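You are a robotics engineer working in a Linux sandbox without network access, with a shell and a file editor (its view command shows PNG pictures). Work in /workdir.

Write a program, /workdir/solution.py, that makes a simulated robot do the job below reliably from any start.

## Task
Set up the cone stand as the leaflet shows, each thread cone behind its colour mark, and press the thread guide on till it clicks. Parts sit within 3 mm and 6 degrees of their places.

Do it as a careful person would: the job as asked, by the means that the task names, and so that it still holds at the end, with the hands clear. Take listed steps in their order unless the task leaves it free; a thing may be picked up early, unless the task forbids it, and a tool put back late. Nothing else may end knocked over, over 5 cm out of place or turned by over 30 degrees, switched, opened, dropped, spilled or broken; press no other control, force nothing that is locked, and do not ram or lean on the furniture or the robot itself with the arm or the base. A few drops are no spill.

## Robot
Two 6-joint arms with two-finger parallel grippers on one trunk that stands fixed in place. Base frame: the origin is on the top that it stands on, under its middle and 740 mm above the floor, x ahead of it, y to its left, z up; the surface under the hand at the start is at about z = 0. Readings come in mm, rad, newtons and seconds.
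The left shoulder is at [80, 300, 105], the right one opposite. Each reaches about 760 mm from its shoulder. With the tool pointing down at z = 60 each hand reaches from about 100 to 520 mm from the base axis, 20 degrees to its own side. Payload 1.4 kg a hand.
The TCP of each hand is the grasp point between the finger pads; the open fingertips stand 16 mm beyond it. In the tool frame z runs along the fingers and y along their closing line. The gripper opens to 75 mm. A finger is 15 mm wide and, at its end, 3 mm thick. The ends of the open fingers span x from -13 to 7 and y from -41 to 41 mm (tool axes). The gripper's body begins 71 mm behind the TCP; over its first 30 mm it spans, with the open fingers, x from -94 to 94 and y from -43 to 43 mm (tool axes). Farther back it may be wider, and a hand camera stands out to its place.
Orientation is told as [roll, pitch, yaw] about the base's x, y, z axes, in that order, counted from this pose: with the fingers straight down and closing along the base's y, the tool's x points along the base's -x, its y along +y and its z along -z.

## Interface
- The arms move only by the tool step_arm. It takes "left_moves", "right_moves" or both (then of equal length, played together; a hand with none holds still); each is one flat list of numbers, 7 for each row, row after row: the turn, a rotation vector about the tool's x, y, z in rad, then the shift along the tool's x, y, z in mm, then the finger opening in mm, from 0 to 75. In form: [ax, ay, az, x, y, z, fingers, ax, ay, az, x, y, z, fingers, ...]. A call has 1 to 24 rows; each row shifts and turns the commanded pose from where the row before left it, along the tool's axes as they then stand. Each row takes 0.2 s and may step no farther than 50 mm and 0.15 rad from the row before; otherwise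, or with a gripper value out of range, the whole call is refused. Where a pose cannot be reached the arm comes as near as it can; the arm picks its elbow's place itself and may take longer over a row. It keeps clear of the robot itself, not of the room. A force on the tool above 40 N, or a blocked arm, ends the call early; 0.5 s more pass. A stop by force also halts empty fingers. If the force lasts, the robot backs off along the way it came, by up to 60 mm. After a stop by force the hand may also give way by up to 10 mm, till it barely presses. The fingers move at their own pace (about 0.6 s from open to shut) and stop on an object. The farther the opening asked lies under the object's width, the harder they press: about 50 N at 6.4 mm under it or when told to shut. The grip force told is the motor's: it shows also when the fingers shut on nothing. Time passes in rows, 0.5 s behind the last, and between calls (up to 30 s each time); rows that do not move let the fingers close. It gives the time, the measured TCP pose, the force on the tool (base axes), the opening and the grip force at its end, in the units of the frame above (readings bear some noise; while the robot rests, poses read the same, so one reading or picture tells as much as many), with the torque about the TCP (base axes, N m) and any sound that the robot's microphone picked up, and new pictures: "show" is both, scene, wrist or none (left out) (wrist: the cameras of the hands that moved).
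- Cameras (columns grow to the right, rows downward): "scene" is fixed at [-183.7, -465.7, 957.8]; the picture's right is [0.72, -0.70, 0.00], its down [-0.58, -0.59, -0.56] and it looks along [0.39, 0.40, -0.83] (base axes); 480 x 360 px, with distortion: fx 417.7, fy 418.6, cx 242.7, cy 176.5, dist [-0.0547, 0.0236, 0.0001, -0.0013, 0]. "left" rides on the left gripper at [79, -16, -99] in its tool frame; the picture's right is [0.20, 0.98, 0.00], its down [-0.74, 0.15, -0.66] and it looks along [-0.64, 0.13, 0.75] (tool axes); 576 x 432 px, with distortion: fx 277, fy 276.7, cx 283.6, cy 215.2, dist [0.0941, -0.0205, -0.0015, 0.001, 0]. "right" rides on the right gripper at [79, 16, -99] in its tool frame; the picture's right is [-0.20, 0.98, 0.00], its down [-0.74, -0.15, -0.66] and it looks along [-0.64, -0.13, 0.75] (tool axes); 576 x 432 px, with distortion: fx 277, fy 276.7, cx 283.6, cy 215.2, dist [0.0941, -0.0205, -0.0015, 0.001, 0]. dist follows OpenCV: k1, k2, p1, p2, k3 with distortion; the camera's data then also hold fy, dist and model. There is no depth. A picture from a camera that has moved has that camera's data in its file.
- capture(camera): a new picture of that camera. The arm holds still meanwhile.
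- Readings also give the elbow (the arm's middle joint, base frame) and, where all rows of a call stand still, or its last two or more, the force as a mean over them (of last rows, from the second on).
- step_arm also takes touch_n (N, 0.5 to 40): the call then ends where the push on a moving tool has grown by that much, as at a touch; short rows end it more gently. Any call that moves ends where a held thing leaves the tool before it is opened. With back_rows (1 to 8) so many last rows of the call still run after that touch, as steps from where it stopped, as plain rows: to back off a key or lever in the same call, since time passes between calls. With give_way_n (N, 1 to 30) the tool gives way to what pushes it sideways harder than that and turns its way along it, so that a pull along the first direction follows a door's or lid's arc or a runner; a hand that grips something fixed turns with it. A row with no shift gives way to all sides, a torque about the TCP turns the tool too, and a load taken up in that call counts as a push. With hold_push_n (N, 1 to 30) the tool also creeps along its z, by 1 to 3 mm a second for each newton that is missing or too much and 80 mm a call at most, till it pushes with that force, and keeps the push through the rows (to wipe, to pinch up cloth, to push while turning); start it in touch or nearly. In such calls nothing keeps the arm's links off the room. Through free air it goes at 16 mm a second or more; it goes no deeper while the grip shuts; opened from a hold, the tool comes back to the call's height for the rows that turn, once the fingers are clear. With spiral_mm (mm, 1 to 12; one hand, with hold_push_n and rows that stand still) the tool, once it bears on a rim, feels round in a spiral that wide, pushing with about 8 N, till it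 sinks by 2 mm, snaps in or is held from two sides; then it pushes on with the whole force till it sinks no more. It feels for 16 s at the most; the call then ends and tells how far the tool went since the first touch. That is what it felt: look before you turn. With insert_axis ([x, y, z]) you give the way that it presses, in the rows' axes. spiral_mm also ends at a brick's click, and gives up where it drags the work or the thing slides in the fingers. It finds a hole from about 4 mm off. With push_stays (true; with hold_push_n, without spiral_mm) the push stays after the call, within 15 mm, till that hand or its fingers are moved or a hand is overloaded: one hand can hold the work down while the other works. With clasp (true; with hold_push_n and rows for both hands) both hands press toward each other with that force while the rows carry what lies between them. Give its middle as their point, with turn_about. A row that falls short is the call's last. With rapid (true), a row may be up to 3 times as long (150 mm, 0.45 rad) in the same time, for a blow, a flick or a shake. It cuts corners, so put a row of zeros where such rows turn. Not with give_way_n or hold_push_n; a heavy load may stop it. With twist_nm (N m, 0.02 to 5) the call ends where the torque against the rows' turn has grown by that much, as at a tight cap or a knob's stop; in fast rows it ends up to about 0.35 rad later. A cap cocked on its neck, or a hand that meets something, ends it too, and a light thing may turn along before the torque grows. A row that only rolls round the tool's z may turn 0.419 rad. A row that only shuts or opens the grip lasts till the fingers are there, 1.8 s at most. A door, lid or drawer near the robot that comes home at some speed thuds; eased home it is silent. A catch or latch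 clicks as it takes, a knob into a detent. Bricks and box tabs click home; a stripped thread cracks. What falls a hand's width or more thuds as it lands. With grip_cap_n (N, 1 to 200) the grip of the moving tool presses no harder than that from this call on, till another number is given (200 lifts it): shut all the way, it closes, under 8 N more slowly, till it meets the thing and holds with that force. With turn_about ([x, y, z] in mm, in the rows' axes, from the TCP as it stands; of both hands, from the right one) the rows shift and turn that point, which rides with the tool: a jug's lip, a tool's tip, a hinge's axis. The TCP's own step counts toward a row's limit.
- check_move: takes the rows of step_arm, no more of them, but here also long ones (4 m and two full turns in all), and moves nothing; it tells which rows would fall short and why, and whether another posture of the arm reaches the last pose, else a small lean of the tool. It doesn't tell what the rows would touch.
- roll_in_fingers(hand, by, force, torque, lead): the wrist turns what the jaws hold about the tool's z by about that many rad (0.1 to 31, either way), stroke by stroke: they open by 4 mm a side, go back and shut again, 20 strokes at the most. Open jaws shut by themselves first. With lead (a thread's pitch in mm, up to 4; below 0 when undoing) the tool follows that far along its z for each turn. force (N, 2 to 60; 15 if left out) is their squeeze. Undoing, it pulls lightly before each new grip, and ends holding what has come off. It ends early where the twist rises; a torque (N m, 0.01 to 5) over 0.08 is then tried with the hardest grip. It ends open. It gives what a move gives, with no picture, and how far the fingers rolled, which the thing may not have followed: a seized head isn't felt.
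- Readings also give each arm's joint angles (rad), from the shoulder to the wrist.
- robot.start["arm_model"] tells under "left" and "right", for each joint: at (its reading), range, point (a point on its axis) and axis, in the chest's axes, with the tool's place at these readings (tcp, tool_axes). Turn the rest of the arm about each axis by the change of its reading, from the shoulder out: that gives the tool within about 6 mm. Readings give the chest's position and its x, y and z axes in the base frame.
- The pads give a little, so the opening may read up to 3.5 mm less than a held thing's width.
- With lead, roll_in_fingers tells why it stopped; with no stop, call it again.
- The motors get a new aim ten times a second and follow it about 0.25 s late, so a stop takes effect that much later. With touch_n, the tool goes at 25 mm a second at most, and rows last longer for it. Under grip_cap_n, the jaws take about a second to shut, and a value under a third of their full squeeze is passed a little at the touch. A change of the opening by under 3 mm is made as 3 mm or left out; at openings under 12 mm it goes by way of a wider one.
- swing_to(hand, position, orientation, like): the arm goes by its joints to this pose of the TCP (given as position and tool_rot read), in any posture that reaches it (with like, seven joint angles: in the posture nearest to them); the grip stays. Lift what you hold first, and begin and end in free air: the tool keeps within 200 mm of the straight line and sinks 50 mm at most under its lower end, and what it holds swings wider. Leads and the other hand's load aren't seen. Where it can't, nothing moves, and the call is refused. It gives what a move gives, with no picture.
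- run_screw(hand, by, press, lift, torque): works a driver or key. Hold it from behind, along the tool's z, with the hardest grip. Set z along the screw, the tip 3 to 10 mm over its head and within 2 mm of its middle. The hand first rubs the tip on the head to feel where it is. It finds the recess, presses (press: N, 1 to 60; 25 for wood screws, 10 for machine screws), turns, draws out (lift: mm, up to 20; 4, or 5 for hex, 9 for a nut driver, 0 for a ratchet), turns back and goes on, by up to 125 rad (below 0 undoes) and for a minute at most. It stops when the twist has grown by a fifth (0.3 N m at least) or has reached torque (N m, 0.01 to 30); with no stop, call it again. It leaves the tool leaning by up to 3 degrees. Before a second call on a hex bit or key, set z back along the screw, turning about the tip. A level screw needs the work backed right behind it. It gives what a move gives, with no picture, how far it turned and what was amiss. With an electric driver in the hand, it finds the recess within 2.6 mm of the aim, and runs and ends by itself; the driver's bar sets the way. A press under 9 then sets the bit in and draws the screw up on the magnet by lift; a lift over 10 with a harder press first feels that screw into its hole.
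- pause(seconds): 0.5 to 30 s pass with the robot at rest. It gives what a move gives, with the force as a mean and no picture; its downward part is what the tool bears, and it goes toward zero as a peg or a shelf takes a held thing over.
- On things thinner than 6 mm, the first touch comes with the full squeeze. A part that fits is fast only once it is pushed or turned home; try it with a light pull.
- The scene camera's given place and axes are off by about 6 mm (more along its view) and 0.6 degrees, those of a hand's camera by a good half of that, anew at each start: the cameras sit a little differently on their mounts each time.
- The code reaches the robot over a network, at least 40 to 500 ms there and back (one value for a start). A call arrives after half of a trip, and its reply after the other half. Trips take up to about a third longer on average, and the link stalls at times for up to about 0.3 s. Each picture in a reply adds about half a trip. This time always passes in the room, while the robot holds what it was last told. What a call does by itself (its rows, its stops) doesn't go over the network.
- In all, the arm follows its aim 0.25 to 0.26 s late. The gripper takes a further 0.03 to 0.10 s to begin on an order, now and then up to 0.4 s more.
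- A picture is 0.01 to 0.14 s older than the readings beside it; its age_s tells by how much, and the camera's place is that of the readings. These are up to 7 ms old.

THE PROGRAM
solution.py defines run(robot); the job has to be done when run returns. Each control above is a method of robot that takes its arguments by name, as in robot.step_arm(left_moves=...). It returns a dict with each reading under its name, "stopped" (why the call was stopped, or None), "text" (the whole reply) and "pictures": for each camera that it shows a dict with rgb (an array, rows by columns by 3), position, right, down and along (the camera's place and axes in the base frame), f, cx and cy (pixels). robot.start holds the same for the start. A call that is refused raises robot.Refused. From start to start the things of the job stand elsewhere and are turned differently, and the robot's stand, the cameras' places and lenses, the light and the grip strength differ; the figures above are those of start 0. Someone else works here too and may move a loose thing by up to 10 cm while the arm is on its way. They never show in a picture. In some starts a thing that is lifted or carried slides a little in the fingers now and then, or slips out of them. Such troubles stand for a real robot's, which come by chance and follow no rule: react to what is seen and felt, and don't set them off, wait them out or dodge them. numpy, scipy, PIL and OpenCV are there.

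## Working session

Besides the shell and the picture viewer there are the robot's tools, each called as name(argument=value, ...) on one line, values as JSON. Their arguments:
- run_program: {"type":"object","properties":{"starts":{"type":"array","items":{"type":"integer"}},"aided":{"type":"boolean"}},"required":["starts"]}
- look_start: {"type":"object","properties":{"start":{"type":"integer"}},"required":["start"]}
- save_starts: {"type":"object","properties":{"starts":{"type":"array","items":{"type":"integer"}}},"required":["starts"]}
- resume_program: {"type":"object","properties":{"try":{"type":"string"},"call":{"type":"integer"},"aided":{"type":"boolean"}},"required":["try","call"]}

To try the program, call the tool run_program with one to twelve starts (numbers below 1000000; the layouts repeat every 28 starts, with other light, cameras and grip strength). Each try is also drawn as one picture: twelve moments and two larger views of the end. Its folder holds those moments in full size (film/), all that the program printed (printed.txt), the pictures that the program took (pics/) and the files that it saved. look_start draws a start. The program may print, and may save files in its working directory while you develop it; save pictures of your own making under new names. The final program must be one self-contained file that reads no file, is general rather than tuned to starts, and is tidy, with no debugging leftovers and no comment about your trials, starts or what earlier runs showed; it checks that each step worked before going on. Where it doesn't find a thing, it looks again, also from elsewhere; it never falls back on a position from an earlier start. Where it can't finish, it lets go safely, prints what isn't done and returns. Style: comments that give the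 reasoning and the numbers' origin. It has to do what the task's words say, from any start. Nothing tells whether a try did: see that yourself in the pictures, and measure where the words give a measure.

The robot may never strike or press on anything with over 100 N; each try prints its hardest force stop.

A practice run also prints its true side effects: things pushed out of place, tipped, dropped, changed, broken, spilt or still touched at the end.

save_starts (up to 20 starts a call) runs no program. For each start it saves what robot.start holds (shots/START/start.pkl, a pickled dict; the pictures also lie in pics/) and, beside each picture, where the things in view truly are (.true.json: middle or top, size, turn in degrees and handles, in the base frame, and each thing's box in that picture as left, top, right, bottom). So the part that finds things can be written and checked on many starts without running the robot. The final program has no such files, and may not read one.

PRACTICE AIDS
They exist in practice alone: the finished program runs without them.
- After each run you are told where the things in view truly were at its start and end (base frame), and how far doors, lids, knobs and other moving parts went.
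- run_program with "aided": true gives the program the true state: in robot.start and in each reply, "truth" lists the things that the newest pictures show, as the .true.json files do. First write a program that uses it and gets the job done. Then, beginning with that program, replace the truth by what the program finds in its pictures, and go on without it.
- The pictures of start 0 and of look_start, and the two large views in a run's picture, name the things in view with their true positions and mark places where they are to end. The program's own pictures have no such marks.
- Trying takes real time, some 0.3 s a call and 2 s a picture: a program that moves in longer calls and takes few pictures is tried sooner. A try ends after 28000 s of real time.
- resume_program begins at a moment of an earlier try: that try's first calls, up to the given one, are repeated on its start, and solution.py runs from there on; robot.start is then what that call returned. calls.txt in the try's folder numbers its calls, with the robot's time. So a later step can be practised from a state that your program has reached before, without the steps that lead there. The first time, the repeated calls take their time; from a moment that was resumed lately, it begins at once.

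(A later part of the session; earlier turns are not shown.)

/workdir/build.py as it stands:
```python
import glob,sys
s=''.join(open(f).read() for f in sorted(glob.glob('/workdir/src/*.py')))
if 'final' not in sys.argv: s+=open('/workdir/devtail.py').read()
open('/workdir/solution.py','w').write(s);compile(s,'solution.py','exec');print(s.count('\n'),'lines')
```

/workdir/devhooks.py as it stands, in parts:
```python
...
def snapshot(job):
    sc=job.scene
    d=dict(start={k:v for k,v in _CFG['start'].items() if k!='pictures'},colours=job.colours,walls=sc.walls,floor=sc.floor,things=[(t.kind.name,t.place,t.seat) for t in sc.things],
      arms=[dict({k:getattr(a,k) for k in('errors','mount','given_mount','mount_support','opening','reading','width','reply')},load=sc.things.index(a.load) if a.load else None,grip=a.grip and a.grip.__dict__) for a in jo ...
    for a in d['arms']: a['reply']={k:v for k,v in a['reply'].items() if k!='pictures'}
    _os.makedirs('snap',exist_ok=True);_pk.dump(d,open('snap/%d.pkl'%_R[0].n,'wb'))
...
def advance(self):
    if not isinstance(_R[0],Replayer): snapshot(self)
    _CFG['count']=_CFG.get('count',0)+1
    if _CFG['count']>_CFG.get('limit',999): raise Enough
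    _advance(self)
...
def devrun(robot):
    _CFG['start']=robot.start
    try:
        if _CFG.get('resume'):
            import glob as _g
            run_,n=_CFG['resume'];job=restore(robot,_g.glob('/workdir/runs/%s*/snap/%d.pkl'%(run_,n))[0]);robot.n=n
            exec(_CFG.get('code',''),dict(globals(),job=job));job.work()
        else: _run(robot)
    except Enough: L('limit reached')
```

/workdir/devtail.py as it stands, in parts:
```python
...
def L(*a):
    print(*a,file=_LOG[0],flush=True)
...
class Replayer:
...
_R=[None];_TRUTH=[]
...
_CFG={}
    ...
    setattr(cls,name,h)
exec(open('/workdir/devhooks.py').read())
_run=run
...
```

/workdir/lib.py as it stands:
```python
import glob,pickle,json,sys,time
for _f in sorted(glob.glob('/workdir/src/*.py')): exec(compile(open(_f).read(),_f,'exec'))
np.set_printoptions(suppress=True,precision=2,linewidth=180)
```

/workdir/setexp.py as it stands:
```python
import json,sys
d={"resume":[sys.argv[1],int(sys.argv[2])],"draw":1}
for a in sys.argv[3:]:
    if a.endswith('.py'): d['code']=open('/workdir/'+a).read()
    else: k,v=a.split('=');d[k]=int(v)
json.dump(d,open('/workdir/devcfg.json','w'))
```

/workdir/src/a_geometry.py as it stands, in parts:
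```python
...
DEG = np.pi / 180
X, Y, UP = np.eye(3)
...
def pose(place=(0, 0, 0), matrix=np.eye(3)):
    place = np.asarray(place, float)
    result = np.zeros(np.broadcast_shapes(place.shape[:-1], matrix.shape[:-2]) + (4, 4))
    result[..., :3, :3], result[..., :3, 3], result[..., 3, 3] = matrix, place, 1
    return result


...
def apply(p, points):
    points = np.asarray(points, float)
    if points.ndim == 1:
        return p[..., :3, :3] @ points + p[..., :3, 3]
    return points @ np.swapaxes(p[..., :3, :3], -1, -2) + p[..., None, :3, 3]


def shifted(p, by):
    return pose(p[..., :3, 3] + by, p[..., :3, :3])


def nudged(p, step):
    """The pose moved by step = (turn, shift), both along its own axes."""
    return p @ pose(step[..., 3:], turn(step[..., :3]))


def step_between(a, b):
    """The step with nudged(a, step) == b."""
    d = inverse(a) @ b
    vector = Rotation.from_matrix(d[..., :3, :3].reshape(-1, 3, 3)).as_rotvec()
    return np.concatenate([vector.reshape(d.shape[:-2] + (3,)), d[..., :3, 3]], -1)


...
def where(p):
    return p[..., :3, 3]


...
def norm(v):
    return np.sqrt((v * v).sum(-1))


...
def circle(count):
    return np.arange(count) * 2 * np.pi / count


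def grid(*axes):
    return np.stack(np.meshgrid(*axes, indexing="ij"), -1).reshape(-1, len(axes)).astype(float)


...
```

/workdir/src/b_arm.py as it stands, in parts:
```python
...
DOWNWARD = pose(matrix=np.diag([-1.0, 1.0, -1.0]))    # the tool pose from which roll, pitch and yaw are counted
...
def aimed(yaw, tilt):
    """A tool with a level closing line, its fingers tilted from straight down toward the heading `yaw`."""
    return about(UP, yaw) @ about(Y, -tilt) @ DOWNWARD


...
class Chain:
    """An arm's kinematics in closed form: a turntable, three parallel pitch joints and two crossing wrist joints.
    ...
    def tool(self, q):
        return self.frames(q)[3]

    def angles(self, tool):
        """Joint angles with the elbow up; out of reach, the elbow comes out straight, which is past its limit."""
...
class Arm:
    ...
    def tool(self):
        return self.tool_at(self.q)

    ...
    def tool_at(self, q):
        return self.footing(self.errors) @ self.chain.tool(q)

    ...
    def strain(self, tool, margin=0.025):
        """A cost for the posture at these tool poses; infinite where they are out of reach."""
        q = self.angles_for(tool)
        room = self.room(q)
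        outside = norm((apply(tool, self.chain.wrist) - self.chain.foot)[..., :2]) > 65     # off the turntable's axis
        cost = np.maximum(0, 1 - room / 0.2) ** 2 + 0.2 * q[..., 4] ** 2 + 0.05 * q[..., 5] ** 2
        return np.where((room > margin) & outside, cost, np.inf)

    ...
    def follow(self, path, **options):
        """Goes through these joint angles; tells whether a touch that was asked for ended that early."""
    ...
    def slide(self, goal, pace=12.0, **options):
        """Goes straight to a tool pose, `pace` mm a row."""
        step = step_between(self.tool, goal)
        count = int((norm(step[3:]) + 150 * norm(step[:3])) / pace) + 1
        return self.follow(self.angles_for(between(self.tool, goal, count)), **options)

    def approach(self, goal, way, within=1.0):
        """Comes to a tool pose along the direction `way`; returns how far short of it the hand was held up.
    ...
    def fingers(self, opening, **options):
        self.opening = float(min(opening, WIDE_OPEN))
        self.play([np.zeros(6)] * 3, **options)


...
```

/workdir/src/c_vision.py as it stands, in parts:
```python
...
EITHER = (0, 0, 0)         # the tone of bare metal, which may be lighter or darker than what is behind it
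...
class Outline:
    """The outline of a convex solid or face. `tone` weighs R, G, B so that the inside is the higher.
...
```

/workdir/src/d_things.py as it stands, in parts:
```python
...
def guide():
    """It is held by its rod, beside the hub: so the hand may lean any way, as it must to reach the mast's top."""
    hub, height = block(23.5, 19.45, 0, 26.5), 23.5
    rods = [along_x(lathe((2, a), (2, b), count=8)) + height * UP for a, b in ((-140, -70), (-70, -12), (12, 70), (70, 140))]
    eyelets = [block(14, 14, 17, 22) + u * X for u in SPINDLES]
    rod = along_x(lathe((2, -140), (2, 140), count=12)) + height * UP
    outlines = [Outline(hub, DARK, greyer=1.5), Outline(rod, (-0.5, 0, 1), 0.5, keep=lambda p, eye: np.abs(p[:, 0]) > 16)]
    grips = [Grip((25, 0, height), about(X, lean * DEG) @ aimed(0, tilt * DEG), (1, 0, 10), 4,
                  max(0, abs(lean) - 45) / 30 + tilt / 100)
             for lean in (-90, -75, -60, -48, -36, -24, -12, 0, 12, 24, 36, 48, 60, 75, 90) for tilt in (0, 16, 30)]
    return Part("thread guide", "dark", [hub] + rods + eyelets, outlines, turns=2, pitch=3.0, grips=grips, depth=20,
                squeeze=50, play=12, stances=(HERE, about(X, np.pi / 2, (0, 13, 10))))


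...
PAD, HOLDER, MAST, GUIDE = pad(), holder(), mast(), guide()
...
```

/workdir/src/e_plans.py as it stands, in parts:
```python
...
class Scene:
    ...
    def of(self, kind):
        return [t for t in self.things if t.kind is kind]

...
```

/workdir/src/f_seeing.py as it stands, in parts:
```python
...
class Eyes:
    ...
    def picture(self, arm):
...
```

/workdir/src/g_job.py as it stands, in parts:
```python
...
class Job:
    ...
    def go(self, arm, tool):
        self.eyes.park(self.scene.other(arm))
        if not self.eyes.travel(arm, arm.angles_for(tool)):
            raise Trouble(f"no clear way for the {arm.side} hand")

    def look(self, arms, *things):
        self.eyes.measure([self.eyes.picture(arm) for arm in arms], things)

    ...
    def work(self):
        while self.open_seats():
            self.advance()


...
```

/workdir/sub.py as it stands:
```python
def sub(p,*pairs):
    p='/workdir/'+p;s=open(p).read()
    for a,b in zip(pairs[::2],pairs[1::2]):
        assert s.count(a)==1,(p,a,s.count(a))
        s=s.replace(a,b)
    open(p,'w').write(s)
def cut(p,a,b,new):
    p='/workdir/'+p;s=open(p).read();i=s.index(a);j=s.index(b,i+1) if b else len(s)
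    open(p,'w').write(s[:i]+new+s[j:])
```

```bash
cd /workdir; cat runs/021*/dev.log | cut -c1-200 | grep -v '^    \|^  File'
```

```text
== #404 1023s blue thread cone [ 324. -398.    8.] -> [132.   0.  20.] right cost 0.0 tilt 18  0.1s
  see #407 v1 cone d[-1.6 -1.   0. ] 0.2deg s1.00 n103 at [ 322.7 -398.8    7.9] 
  appr #411 short 0.0 miss [ 0.4 -0.7  0.5] [ 0.  -0.2  0. ] F [1.5, -0.7, 1.1]
  grip #412 44.6 25.7
  see #414 v1 cone d[-1.1 -0.1  1.7] 0.4deg s0.74 n87 at [ 319.1 -397.9   38.6] 
  watcher True 0.1s
  see #420 v2 base d[-1.   1.5  1.4] 0.3deg s0.96 n52 | cone d[ 0.8 -0.9 -3.8] 1.2deg s0.82 n139 rel [136.7   0.5 101.4] [-0.8  0.4] 
  appr #422 short 0.0 miss [0.3 0.1 0.8] [0.  0.3 0.1] F [0.2, -0.2, 0.2]
  sink #423 20.0 of 20.8 F [1.9, -0.2, 1.1]
  see #425 v2 base d[ 0.  -0.6 -0.4] 0.2deg s1.00 n58 | cone d[ 0.  0. -0.] 0.0deg s0.81 n127 rel [131.6   0.   68.5] [-0.1  0.2] 
  sink #426 48.6 of 51.5 F [1.3, -0.1, 0.8]
  see #430 v2 base d[ 0.4  0.3 -1.1] 0.2deg s0.94 n86 | cone d[ 1.6  1.4 -0.9] 0.7deg s0.94 n141 rel [131.    0.9  20.1] [-0.  -0.6] 
== #430 1074s mast [403. 146.   7.] -> [ 0.  0. 12.] right cost 5.1 tilt 75  5.7s
  see #437 v1 mast d[-1.  -2.3 -2.2] 0.4deg s0.98 n65 at [401.6 143.9   4.5] 
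  appr #441 short 0.0 miss [-0.2 -0.5 -0.6] [-0.3  0.2  0.1] F [0.2, -1.5, -1.0]
  grip #442 13.2 35.5
  see #444 v1 mast d[-0.5 -0.8  1.5] 0.4deg s0.91 n53 at [401.1 142.1  34.7] 
  watcher True 0.1s
  see #450 v2 base d[-0.3  0.2  0.5] 0.3deg s0.77 n56 | mast d[-1.  -0.4  0.8] 0.6deg s0.73 n162 rel [ 2.6 -2.  59.8] [-0.5  1. ] 
  appr #453 short 0.0 miss [-0.2  0.3  0.1] [-0.1 -0.  -0.1] F [0.5, -0.9, -0.2]
  sink #454 17.6 of 20.1 F [0.7, -0.4, -0.2]
  see #456 v2 base d[ 0.6 -0.5 -0. ] 0.1deg s0.66 n47 | mast d[-2.7 -1.4  0.1] 1.0deg s0.68 n151 rel [ 0.6 -0.8 24.8] [-0.2  0.4] 
  sink #457 15.1 of 15.9 F [-0.6, 0.0, 0.2]
  see #461 v2 base d[ 0.5 -0.3 -1. ] 0.1deg s0.63 n46 | mast d[-0.2 -1.2 -3.8] 0.2deg s0.72 n177 rel [ 0.8 -0.7  9.2] [-0.1  0. ] 
== #461 1152s thread guide [400. -71.   6.] -> [  0.   0. 176.] right cost 0.4 tilt 29  0.0s
  see #467 v1 guide d[-2.1 -5.   1.4] 1.6deg s0.84 n55 at [398.1 -75.6   7.6] 
  appr #471 short 0.0 miss [0.6 0.5 0.9] [ 0.3 -0.2 -0.2] F [0.3, -0.8, 0.0]
  grip #472 3.8 52.6
  see #474 v1 guide d[0.1 1.7 2.6] 1.5deg s0.85 n64 at [398.3 -76.1  38.8] 
  watcher True 0.1s
  see #479 v2 mast d[1.4 0.2 2. ] 0.3deg s0.80 n159 | guide d[ 0.1  0.3 -0.2] 0.6deg s0.86 n92 rel [  1.8  -1.5 218.4] [ 1.3 -0.1] 
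  appr #482 short 0.0 miss [-0.4  0.3  0.8] [-0.2  0.2  0.2] F [-0.1, -0.5, 0.5]
  sink #483 20.7 of 20.8 F [1.1, 0.2, -0.1]
  see #485 v2 mast d[ 0.6 -0.6 -0. ] 0.2deg s0.77 n136 | guide d[-0.   0.1 -0.1] 0.6deg s0.74 n102 rel [ -0.    0.1 179.2] [0.3 0.3] 
  sink #486 0.3 of 6.4 F [-0.5, 1.0, 3.0]
  see #490 v2 mast d[-1.   0.2  0. ] 0.2deg s0.83 n124 | guide d[-1.6 -0.3  2.9] 3.1deg s0.68 n112 rel [  0.7  -0.1 178.8] [-2.6  0.3] 
real 295 s cpu 10 s calls 490
```

```bash
cd /workdir; cat > kfit.py <<'E'
exec(open("/workdir/lib.py").read())
exec(open('/workdir/devtail.py').read())
np.set_printoptions(precision=2)
R=Replayer(glob.glob('/workdir/runs/'+sys.argv[1]+'*')[0]);lo,hi=int(sys.argv[2]),int(sys.argv[3]);s=sys.argv[4]
st=Replayer(glob.glob('/workdir/runs/012_start3*')[0]).start
ch=Chain(st['arm_model'][s],pose(st["chest position"], np.transpose(st["chest axes"])))
def rd(d): return pose(d[s+"_position"], Rotation.from_euler("xyz", d[s+"_tool_rot"]).as_matrix()) @ DOWNWARD
cmd=None;A=[];B=[]
for n,m,k,d in R.calls[1:]:
    if s+'_moves' in k and n>=lo and n<=hi:
        if cmd is None: cmd=rd(d);continue
        for row in np.reshape(k[s+'_moves'],(-1,7)): cmd=nudged(cmd,row[:6])
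        q=ch.angles(rd(d));T=ch.tool(q);J=step_between(T,ch.tool(q+1e-4*np.eye(6)))/1e-4
        w=np.r_[T[:3,:3].T@d[s+'_ft_torque'],T[:3,:3].T@d[s+'_force']/1000]
        A.append(ch.angles(cmd)-q);B.append(-J@w)
A=np.array(A);B=np.array(B)
for j in range(6):
    p=np.polyfit(A[:,j],B[:,j],1);print(j,p,'r %.2f'%np.corrcoef(A[:,j],B[:,j])[0,1],'sd lag %.4f'%A[:,j].std())
E
python3 kfit.py 013 72 145 right
```

```text
0 [31.55 -0.  ] r 0.18 sd lag 0.0016
1 [-21.46  -0.13] r -0.34 sd lag 0.0065
2 [79.06  0.16] r 0.57 sd lag 0.0051
3 [-79.15   0.43] r -0.56 sd lag 0.0041
4 [-15.87   0.03] r -0.21 sd lag 0.0012
5 [8.5 0. ] r 0.39 sd lag 0.0016
```

```bash
cd /workdir; python3 - <<'E'
import cv2,numpy as np,glob
ims=[cv2.resize(cv2.imread(glob.glob('runs/021*/ov/%s*'%n)[0]),None,fx=.55,fy=.55,interpolation=cv2.INTER_AREA) for n in ('450','479','490')]
cv2.imwrite('v/a.png',np.vstack(ims))
E
```

```text
(no output)
```

View /workdir/v/a.png

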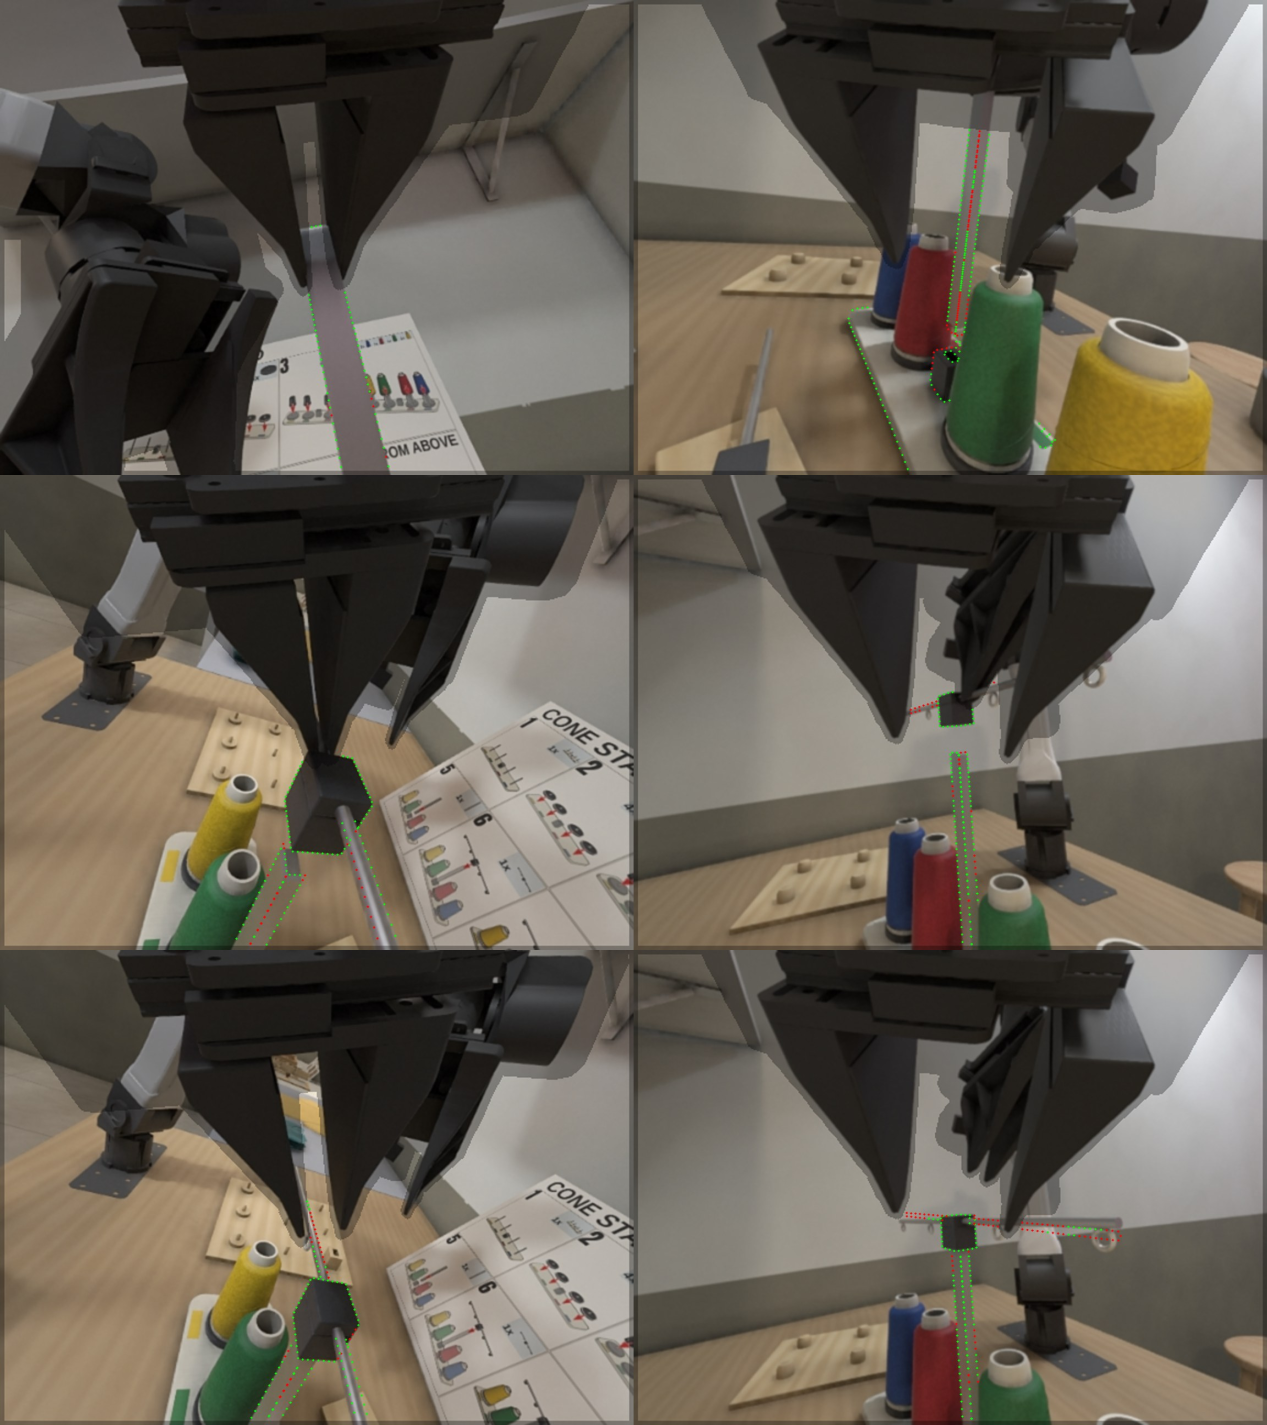

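```bash
cd /workdir; python3 - <<'E'
from sub import *
sub('src/d_things.py','Outline(rod, (-0.5, 0, 1), 0.5,','Outline(rod, EITHER, 0.5,')
sub('devhooks.py',"job.work()\n","job.work();snapshot(job)\n")
E
cat > exp1.py <<'E'
job.advance();snapshot(job);L('snap',_R[0].n)
sc=job.scene;g=sc.of(GUIDE)[0]
ways=grid(circle(24),np.arange(0,61,10)*DEG)
best=None
for a in job.arms:
    tools=pose(apply(g.place,26.5*UP))@aimed(ways[:,0],ways[:,1])@pose((-7,0,-16))
    cost=a.strain(tools,.1)+a.strain(shifted(tools,40*UP),.07)+(ways[:,1]/(35*DEG))**2
    k=cost.argmin();L(a.side,cost[k],ways[k]/DEG)
    if best is None or cost[k]<best[0]: best=cost[k],a,tools[k]
_,arm,tool=best
job.go(arm,shifted(tool,40*UP));arm.fingers(0,grip_cap_n=15)
old=where(g.place).copy();job.look([arm],g);tool=shifted(tool,where(g.place)-old)
arm.approach(shifted(tool,4*UP),-UP,1.0)
K=np.array([80,80,80,10,10,10.])
_CFG['calls']=1
def push(F):
    q=arm.q;T=arm.tool;J=(where(arm.tool_at(q+1e-4*np.eye(6))@pose((7,0,16)))-where(T@pose((7,0,16))))/1e-4/1000
    dq=J@F/K;L('   dq',dq*1000,'dx',dq@J*1000)
    arm.follow(q+np.outer(np.arange(1,4)/3,dq))
    L('   tip',apply(arm.tool,(7,0,16))-apply(g.place,26.5*UP),[ (k,v) for k,v in arm.reply.items() if 'sound' in k or 'heard' in k])
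arm.slide(shifted(arm.tool,-6*UP),2)
for i in range(12):
    push(-3*UP)
    F=np.array(arm.reply[arm.side+'_force'])
    if 'click' in arm.reply['text'] or F[2]>32 or norm(F[:2])>7: break
L(arm.reply['text'][-300:])
job.eyes.picture(arm)
for j in range(i+1): push(3*UP)
arm.slide(shifted(arm.tool,40*UP))
job.look([arm],sc.of(MAST)[0],g)
raise Enough
E
python3 build.py; python3 setexp.py 021_start3 461 exp1.py
```

```text
1705 lines
```

resume_program(try="021_start3", call=461)

```text
start 3: the program ran to its end; ended at 1279 s after 67 calls; force stops 0; side effects: none; picture: runs/022_start3/film.png
truly, at the start (base frame, mm): cone stand base middle [285.0, -120.0, 42.0], turned -85.0 degrees; flat mast middle [412.0, 147.0, 106.0], turned -90.0 degrees; felt pad middle [261.0, 300.0, 19.0], turned -90.0 degrees; cone holder middle [334.0, 201.0, 29.0], turned 92.0 degrees; yellow thread cone middle [431.0, -419.0, 61.0], turned -102.0 degrees; felt pad middle [261.0, 224.0, 19.0], turned -90.0 degrees; cone holder middle [336.0, 148.0, 29.0], turned -90.0 degrees; green thread cone middle [316.0, -492.0, 61.0], turned -102.0 degrees; felt pad middle [260.0, 148.0, 19.0], turned -90.0 degrees; cone holder middle [441.0, 328.0, 29.0], turned 139.0 degrees; red thread cone middle [410.0, -512.0, 61.0], turned -102.0 degrees; felt pad middle [337.0, 300.0, 19.0], turned -90.0 degrees; cone holder middle [436.0, 187.0, 29.0], turned 169.0 degrees; blue thread cone middle [337.0, -398.0, 61.0], turned -102.0 degrees; thread guide middle [410.0, -69.0, 22.0], turned -88.0 degrees; thread cone board middle [373.0, -455.0, 12.0], turned -102.0 degrees
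truly, at the end (base frame, mm): cone stand base middle [285.0, -120.0, 42.0], turned -85.0 degrees; flat mast middle [285.0, -120.0, 110.0], turned -85.0 degrees; felt pad middle [281.0, -66.0, 16.0], turned 169.0 degrees; yellow thread cone middle [274.0, 12.0, 73.0], turned -37.0 degrees; felt pad middle [290.0, -174.0, 16.0], turned -86.0 degrees; green thread cone middle [281.0, -65.0, 73.0], turned -22.0 degrees; felt pad middle [297.0, -251.0, 16.0], turned -130.0 degrees; red thread cone middle [291.0, -174.0, 73.0], turned -38.0 degrees; blue thread cone middle [298.0, -250.0, 73.0], turned -82.0 degrees; thread guide middle [285.0, -120.0, 204.0], turned -84.0 degrees; guide rest middle [414.0, -90.0, 14.0], turned -70.0 degrees; folded teal t-shirt middle [306.0, 676.0, 30.0], turned -89.0 degrees; folded teal t-shirt middle [312.0, 681.0, 10.0], turned -91.0 degrees; pad and holder board middle [337.0, 224.0, 17.0], turned -90.0 degrees; cone stand leaflet middle [616.0, -41.0, 133.0], turned -93.0 degrees; thread cone board middle [373.0, -455.0, 12.0], turned -102.0 degrees
ble(f"the {result.kind.name} is not where it was")
<run_path>.Trouble: the mast is not where it was
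```

```bash
cd /workdir; cat runs/022*/dev.log | cut -c1-200 | grep -v '^     \|^  File' | tail -n +6 | sed 's/  */ /g'
```

```text
 watcher True 0.1s
 see #479 v2 mast d[1.4 0.3 2.3] 0.2deg s0.70 n137 | guide d[ 0.1 0.3 -0.3] 0.4deg s0.84 n87 rel [ 1.2 -1.1 218.5] [ 1. -0.7] 
 appr #483 short 0.0 miss [-0. 0.3 0. ] [-0.1 -0. -0.5] F [0.4, 1.1, -0.6]
 sink #484 18.4 of 20.0 F [1.3, 0.8, 1.9]
 see #486 v2 mast d[ 0.8 -0.5 -0. ] 0.5deg s0.75 n133 | guide d[-0.1 -0.1 0.1] 0.4deg s0.78 n108 rel [ -0.5 0.4 180.9] [-0.3 -0.5] 
 sink #487 1.6 of 7.7 F [0.9, 0.8, 3.0]
 see #491 v2 mast d[-0.7 -0.7 0. ] 0.6deg s0.72 n112 | guide d[-2.4 -0.4 2.8] 1.2deg s0.75 n126 rel [ 0.2 0. 178.8] [-0.6 0.5] 
snap 491
left 1.5518696606563034 [300. 40.]
right 0.770515113585863 [45. 30.]
 grip #495 0.0 41.0
 see #496 v1 guide d[-0.4 -0. 2.9] 1.6deg s0.64 n93 at [ 274.7 -123.1 191.3] 
 appr #500 short 0.0 miss [ 0.3 -0.8 -0.8] [0.1 0.1 0.2] F [0.3, 0.5, 0.0]
 #501 r 3r [ 288.8 -118.9 241.4] F [1.3, 2.3, 3.8] w 0.0 40.9 
 dq [ 0.2 9.9 11.9 25.4 1.5 0. ] dx [-5.3 -4.5 -8.5]
 #502 r 3r [ 289. -119.4 240.6] F [0.2, 0.1, 3.6] w 0.0 40.9 
 tip [ 0.7 -0.5 -1.4] []
 dq [ 0.2 9.9 11.9 25.5 1.6 -0. ] dx [-5.3 -4.5 -8.5]
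 #503 r 3r [ 288.6 -119.7 240.1] F [-0.2, 0.2, 6.2] w 0.0 40.5 
 tip [ 0.2 -0.8 -1.9] []
 dq [ 0.2 9.8 11.9 25.4 1.5 0. ] dx [-5.3 -4.5 -8.5]
 #504 r 3r [ 287.9 -119.4 239.7] F [0.2, 0.4, 9.0] w 0.0 41.3 
 tip [-0.5 -0.5 -2.3] []
 dq [ 0.2 9.8 11.9 25.3 1.6 -0. ] dx [-5.3 -4.5 -8.5]
 #505 r 3r [ 287.3 -120. 239.1] F [-0.2, 0.1, 11.4] w 0.0 40.8 
 tip [-1.1 -1.1 -2.9] []
 dq [ 0.2 9.8 11.9 25.2 1.7 -0. ] dx [-5.3 -4.5 -8.4]
 #506 r 3r [ 287.5 -120. 237.9] F [-0.5, -0.3, 13.8] w 0.0 40.2 
 tip [-0.9 -1.3 -4.1] []
 dq [ 0.2 9.8 11.9 25. 1.5 0. ] dx [-5.3 -4.5 -8.4]
 #507 r 3r [ 287.2 -120.1 235.2] F [0.3, 0.4, 14.6] w 0.0 40.5 
 tip [-1.3 -1.5 -6.8] []
 dq [ 0.2 9.8 11.8 24.6 1.3 0. ] dx [-5.2 -4.5 -8.3]
 #508 r 3r [ 285.7 -120.2 234.4] F [-0.1, -2.2, 17.9] w 0.0 40.8 
 tip [-2.8 -1.6 -7.6] []
 dq [ 0.2 9.7 11.8 24.5 1.5 -0. ] dx [-5.2 -4.5 -8.3]
 #509 r 3r [ 284.6 -121.3 232.2] F [-0.2, -1.4, 19.9] w 0.0 40.3 
 tip [-4.1 -2.8 -9.7] []
 dq [ 0.2 9.7 11.8 24.1 1.5 -0. ] dx [-5.2 -4.5 -8.2]
 #510 r 3r [ 283.6 -121.7 231. ] F [0.7, 0.6, 25.3] w 0.0 40.6 heard: snap
 tip [ -5.1 -3.3 -10.9] [('heard', 'snap')]
 dq [ 0.2 9.6 11.8 23.9 1.6 -0.1] dx [-5.2 -4.5 -8.1]
 #511 r 3r [ 283.4 -122.4 230.4] F [-0.6, -0.1, 26.9] w 0.0 40.6 
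 tip [ -5.3 -3.9 -11.5] []
 dq [ 0.2 9.6 11.8 24.1 1.6 -0.1] dx [-5.2 -4.5 -8.1]
 #512 r 3r [ 283. -122.4 229.9] F [1.0, 0.3, 30.8] w 0.0 40.3 
 tip [ -5.6 -3.9 -12.1] []
 dq [ 0.2 9.6 11.9 24.4 1.6 -0.1] dx [-5.3 -4.6 -8.2]
 #513 r 3r [ 283. -123.2 229.4] F [-0.3, -0.3, 33.3] w 0.0 40.5 
 tip [ -5.6 -4.6 -12.6] []
ripper_force: 40.5
right_joint angles: [0.665, -0.229, 0.0, 1.656, 1.155, 1.52, -0.154]
right_elbow: [29.2, -325.1, 362.0]
right joints allow a turn about the tool's z of: [2.443, -1.92]
chest position: [-0.0, -0.1, 104.8]
chest axes: [[1.0, 0.0, 0.0003], [0.0, 1.0, -0.0001], [-0.0003, 0.0001, 1.0]]
 dq [ -0.2 -9.6 -11.9 -24.5 -1.7 0.1] dx [5.3 4.6 8.2]
 #515 r 3r [ 284.6 -122.2 229.8] F [-1.1, 0.6, 29.4] w 0.0 40.1 
 tip [ -3.9 -3.6 -12.3] []
 dq [ -0.2 -9.7 -11.9 -24.8 -1.5 0. ] dx [5.4 4.6 8.4]
 #516 r 3r [ 286.5 -120.9 230.3] F [0.0, -0.4, 24.3] w 0.0 40.4 
 tip [ -2. -2.4 -11.8] []
 dq [ -0.2 -9.7 -11.9 -24.7 -1.3 -0. ] dx [5.4 4.6 8.4]
 #517 r 3r [ 287.7 -121. 230.8] F [-1.4, -0.6, 21.5] w 0.0 40.4 
 tip [ -0.8 -2.5 -11.2] []
 dq [ -0.2 -9.8 -11.9 -24.5 -1.4 -0. ] dx [5.3 4.5 8.3]
 #518 r 3r [ 287.8 -121.6 231.4] F [-0.3, 1.2, 21.1] w 0.0 40.9 
 tip [ -0.8 -3.2 -10.5] []
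 dq [ -0.2 -9.8 -11.8 -24. -1.4 -0. ] dx [5.2 4.4 8.2]
 #519 r 3r [ 289.2 -120.8 233.4] F [-0.5, 0.2, 18.2] w 0.0 40.8 
 tip [ 0.6 -2.3 -8.5] []
 dq [ -0.2 -9.8 -11.8 -24.2 -1.3 -0. ] dx [5.2 4.4 8.3]
 #520 r 3r [ 288.7 -120.4 235.5] F [-0.3, 0.1, 15.7] w 0.0 40.8 
 tip [ 0.2 -1.8 -6.5] []
 dq [ -0.2 -9.8 -11.9 -24.7 -1.3 -0. ] dx [5.3 4.5 8.4]
 #521 r 3r [ 289.2 -119.9 237.3] F [0.5, 0.6, 13.4] w 0.0 40.5 
 tip [ 0.7 -1.3 -4.6] []
 dq [ -0.2 -9.8 -11.8 -24.5 -1.4 -0. ] dx [5.2 4.4 8.3]
 #522 r 3r [ 289.9 -119.2 238. ] F [0.6, 0.2, 11.2] w 0.0 40.8 
 tip [ 1.5 -0.5 -4. ] []
 dq [ -0.2 -9.9 -11.8 -24.8 -1.3 -0. ] dx [5.2 4.4 8.4]
 #523 r 3r [ 289.8 -119.4 238.5] F [-0.1, 0.0, 7.8] w 0.0 40.4 
 tip [ 1.3 -0.8 -3.5] []
 dq [ -0.2 -9.9 -11.8 -24.7 -1.3 -0. ] dx [5.2 4.4 8.4]
 #524 r 3r [ 290.1 -119.9 239. ] F [-0.1, 1.1, 5.5] w 0.0 40.6 
 tip [ 1.6 -1.2 -2.9] []
 dq [ -0.2 -9.9 -11.8 -24.7 -1.4 -0. ] dx [5.2 4.4 8.3]
 #525 r 3r [ 290.6 -119.9 239.6] F [-2.6, -0.2, -0.2] w 0.0 40.6 
 tip [ 2.1 -1.1 -2.3] []
 dq [ -0.2 -9.9 -11.8 -24.6 -1.5 0. ] dx [5.2 4.4 8.3]
 #526 r 3r [ 290.3 -119.1 241.3] F [-1.6, -0.9, -1.8] w 0.0 41.1 
 tip [ 1.9 -0.3 -0.6] []
 #527 r 4r [ 290.2 -120.5 280.2] F [-1.5, -0.9, -1.1] w 0.0 40.9 
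 see #528 v1 mast d[-0.6 0.6 -0. ] 0.1deg s0.94 n16 | guide d[-0.6 0.3 -1. ] 0.4deg s0.65 n96 rel [ 0.4 -0.3 177.9] [-1.2 0.4] FAIL
Traceback (most recent call last):
<run_path>.Trouble: the mast is not where it was

real 233 s cpu 3 s calls 528
```

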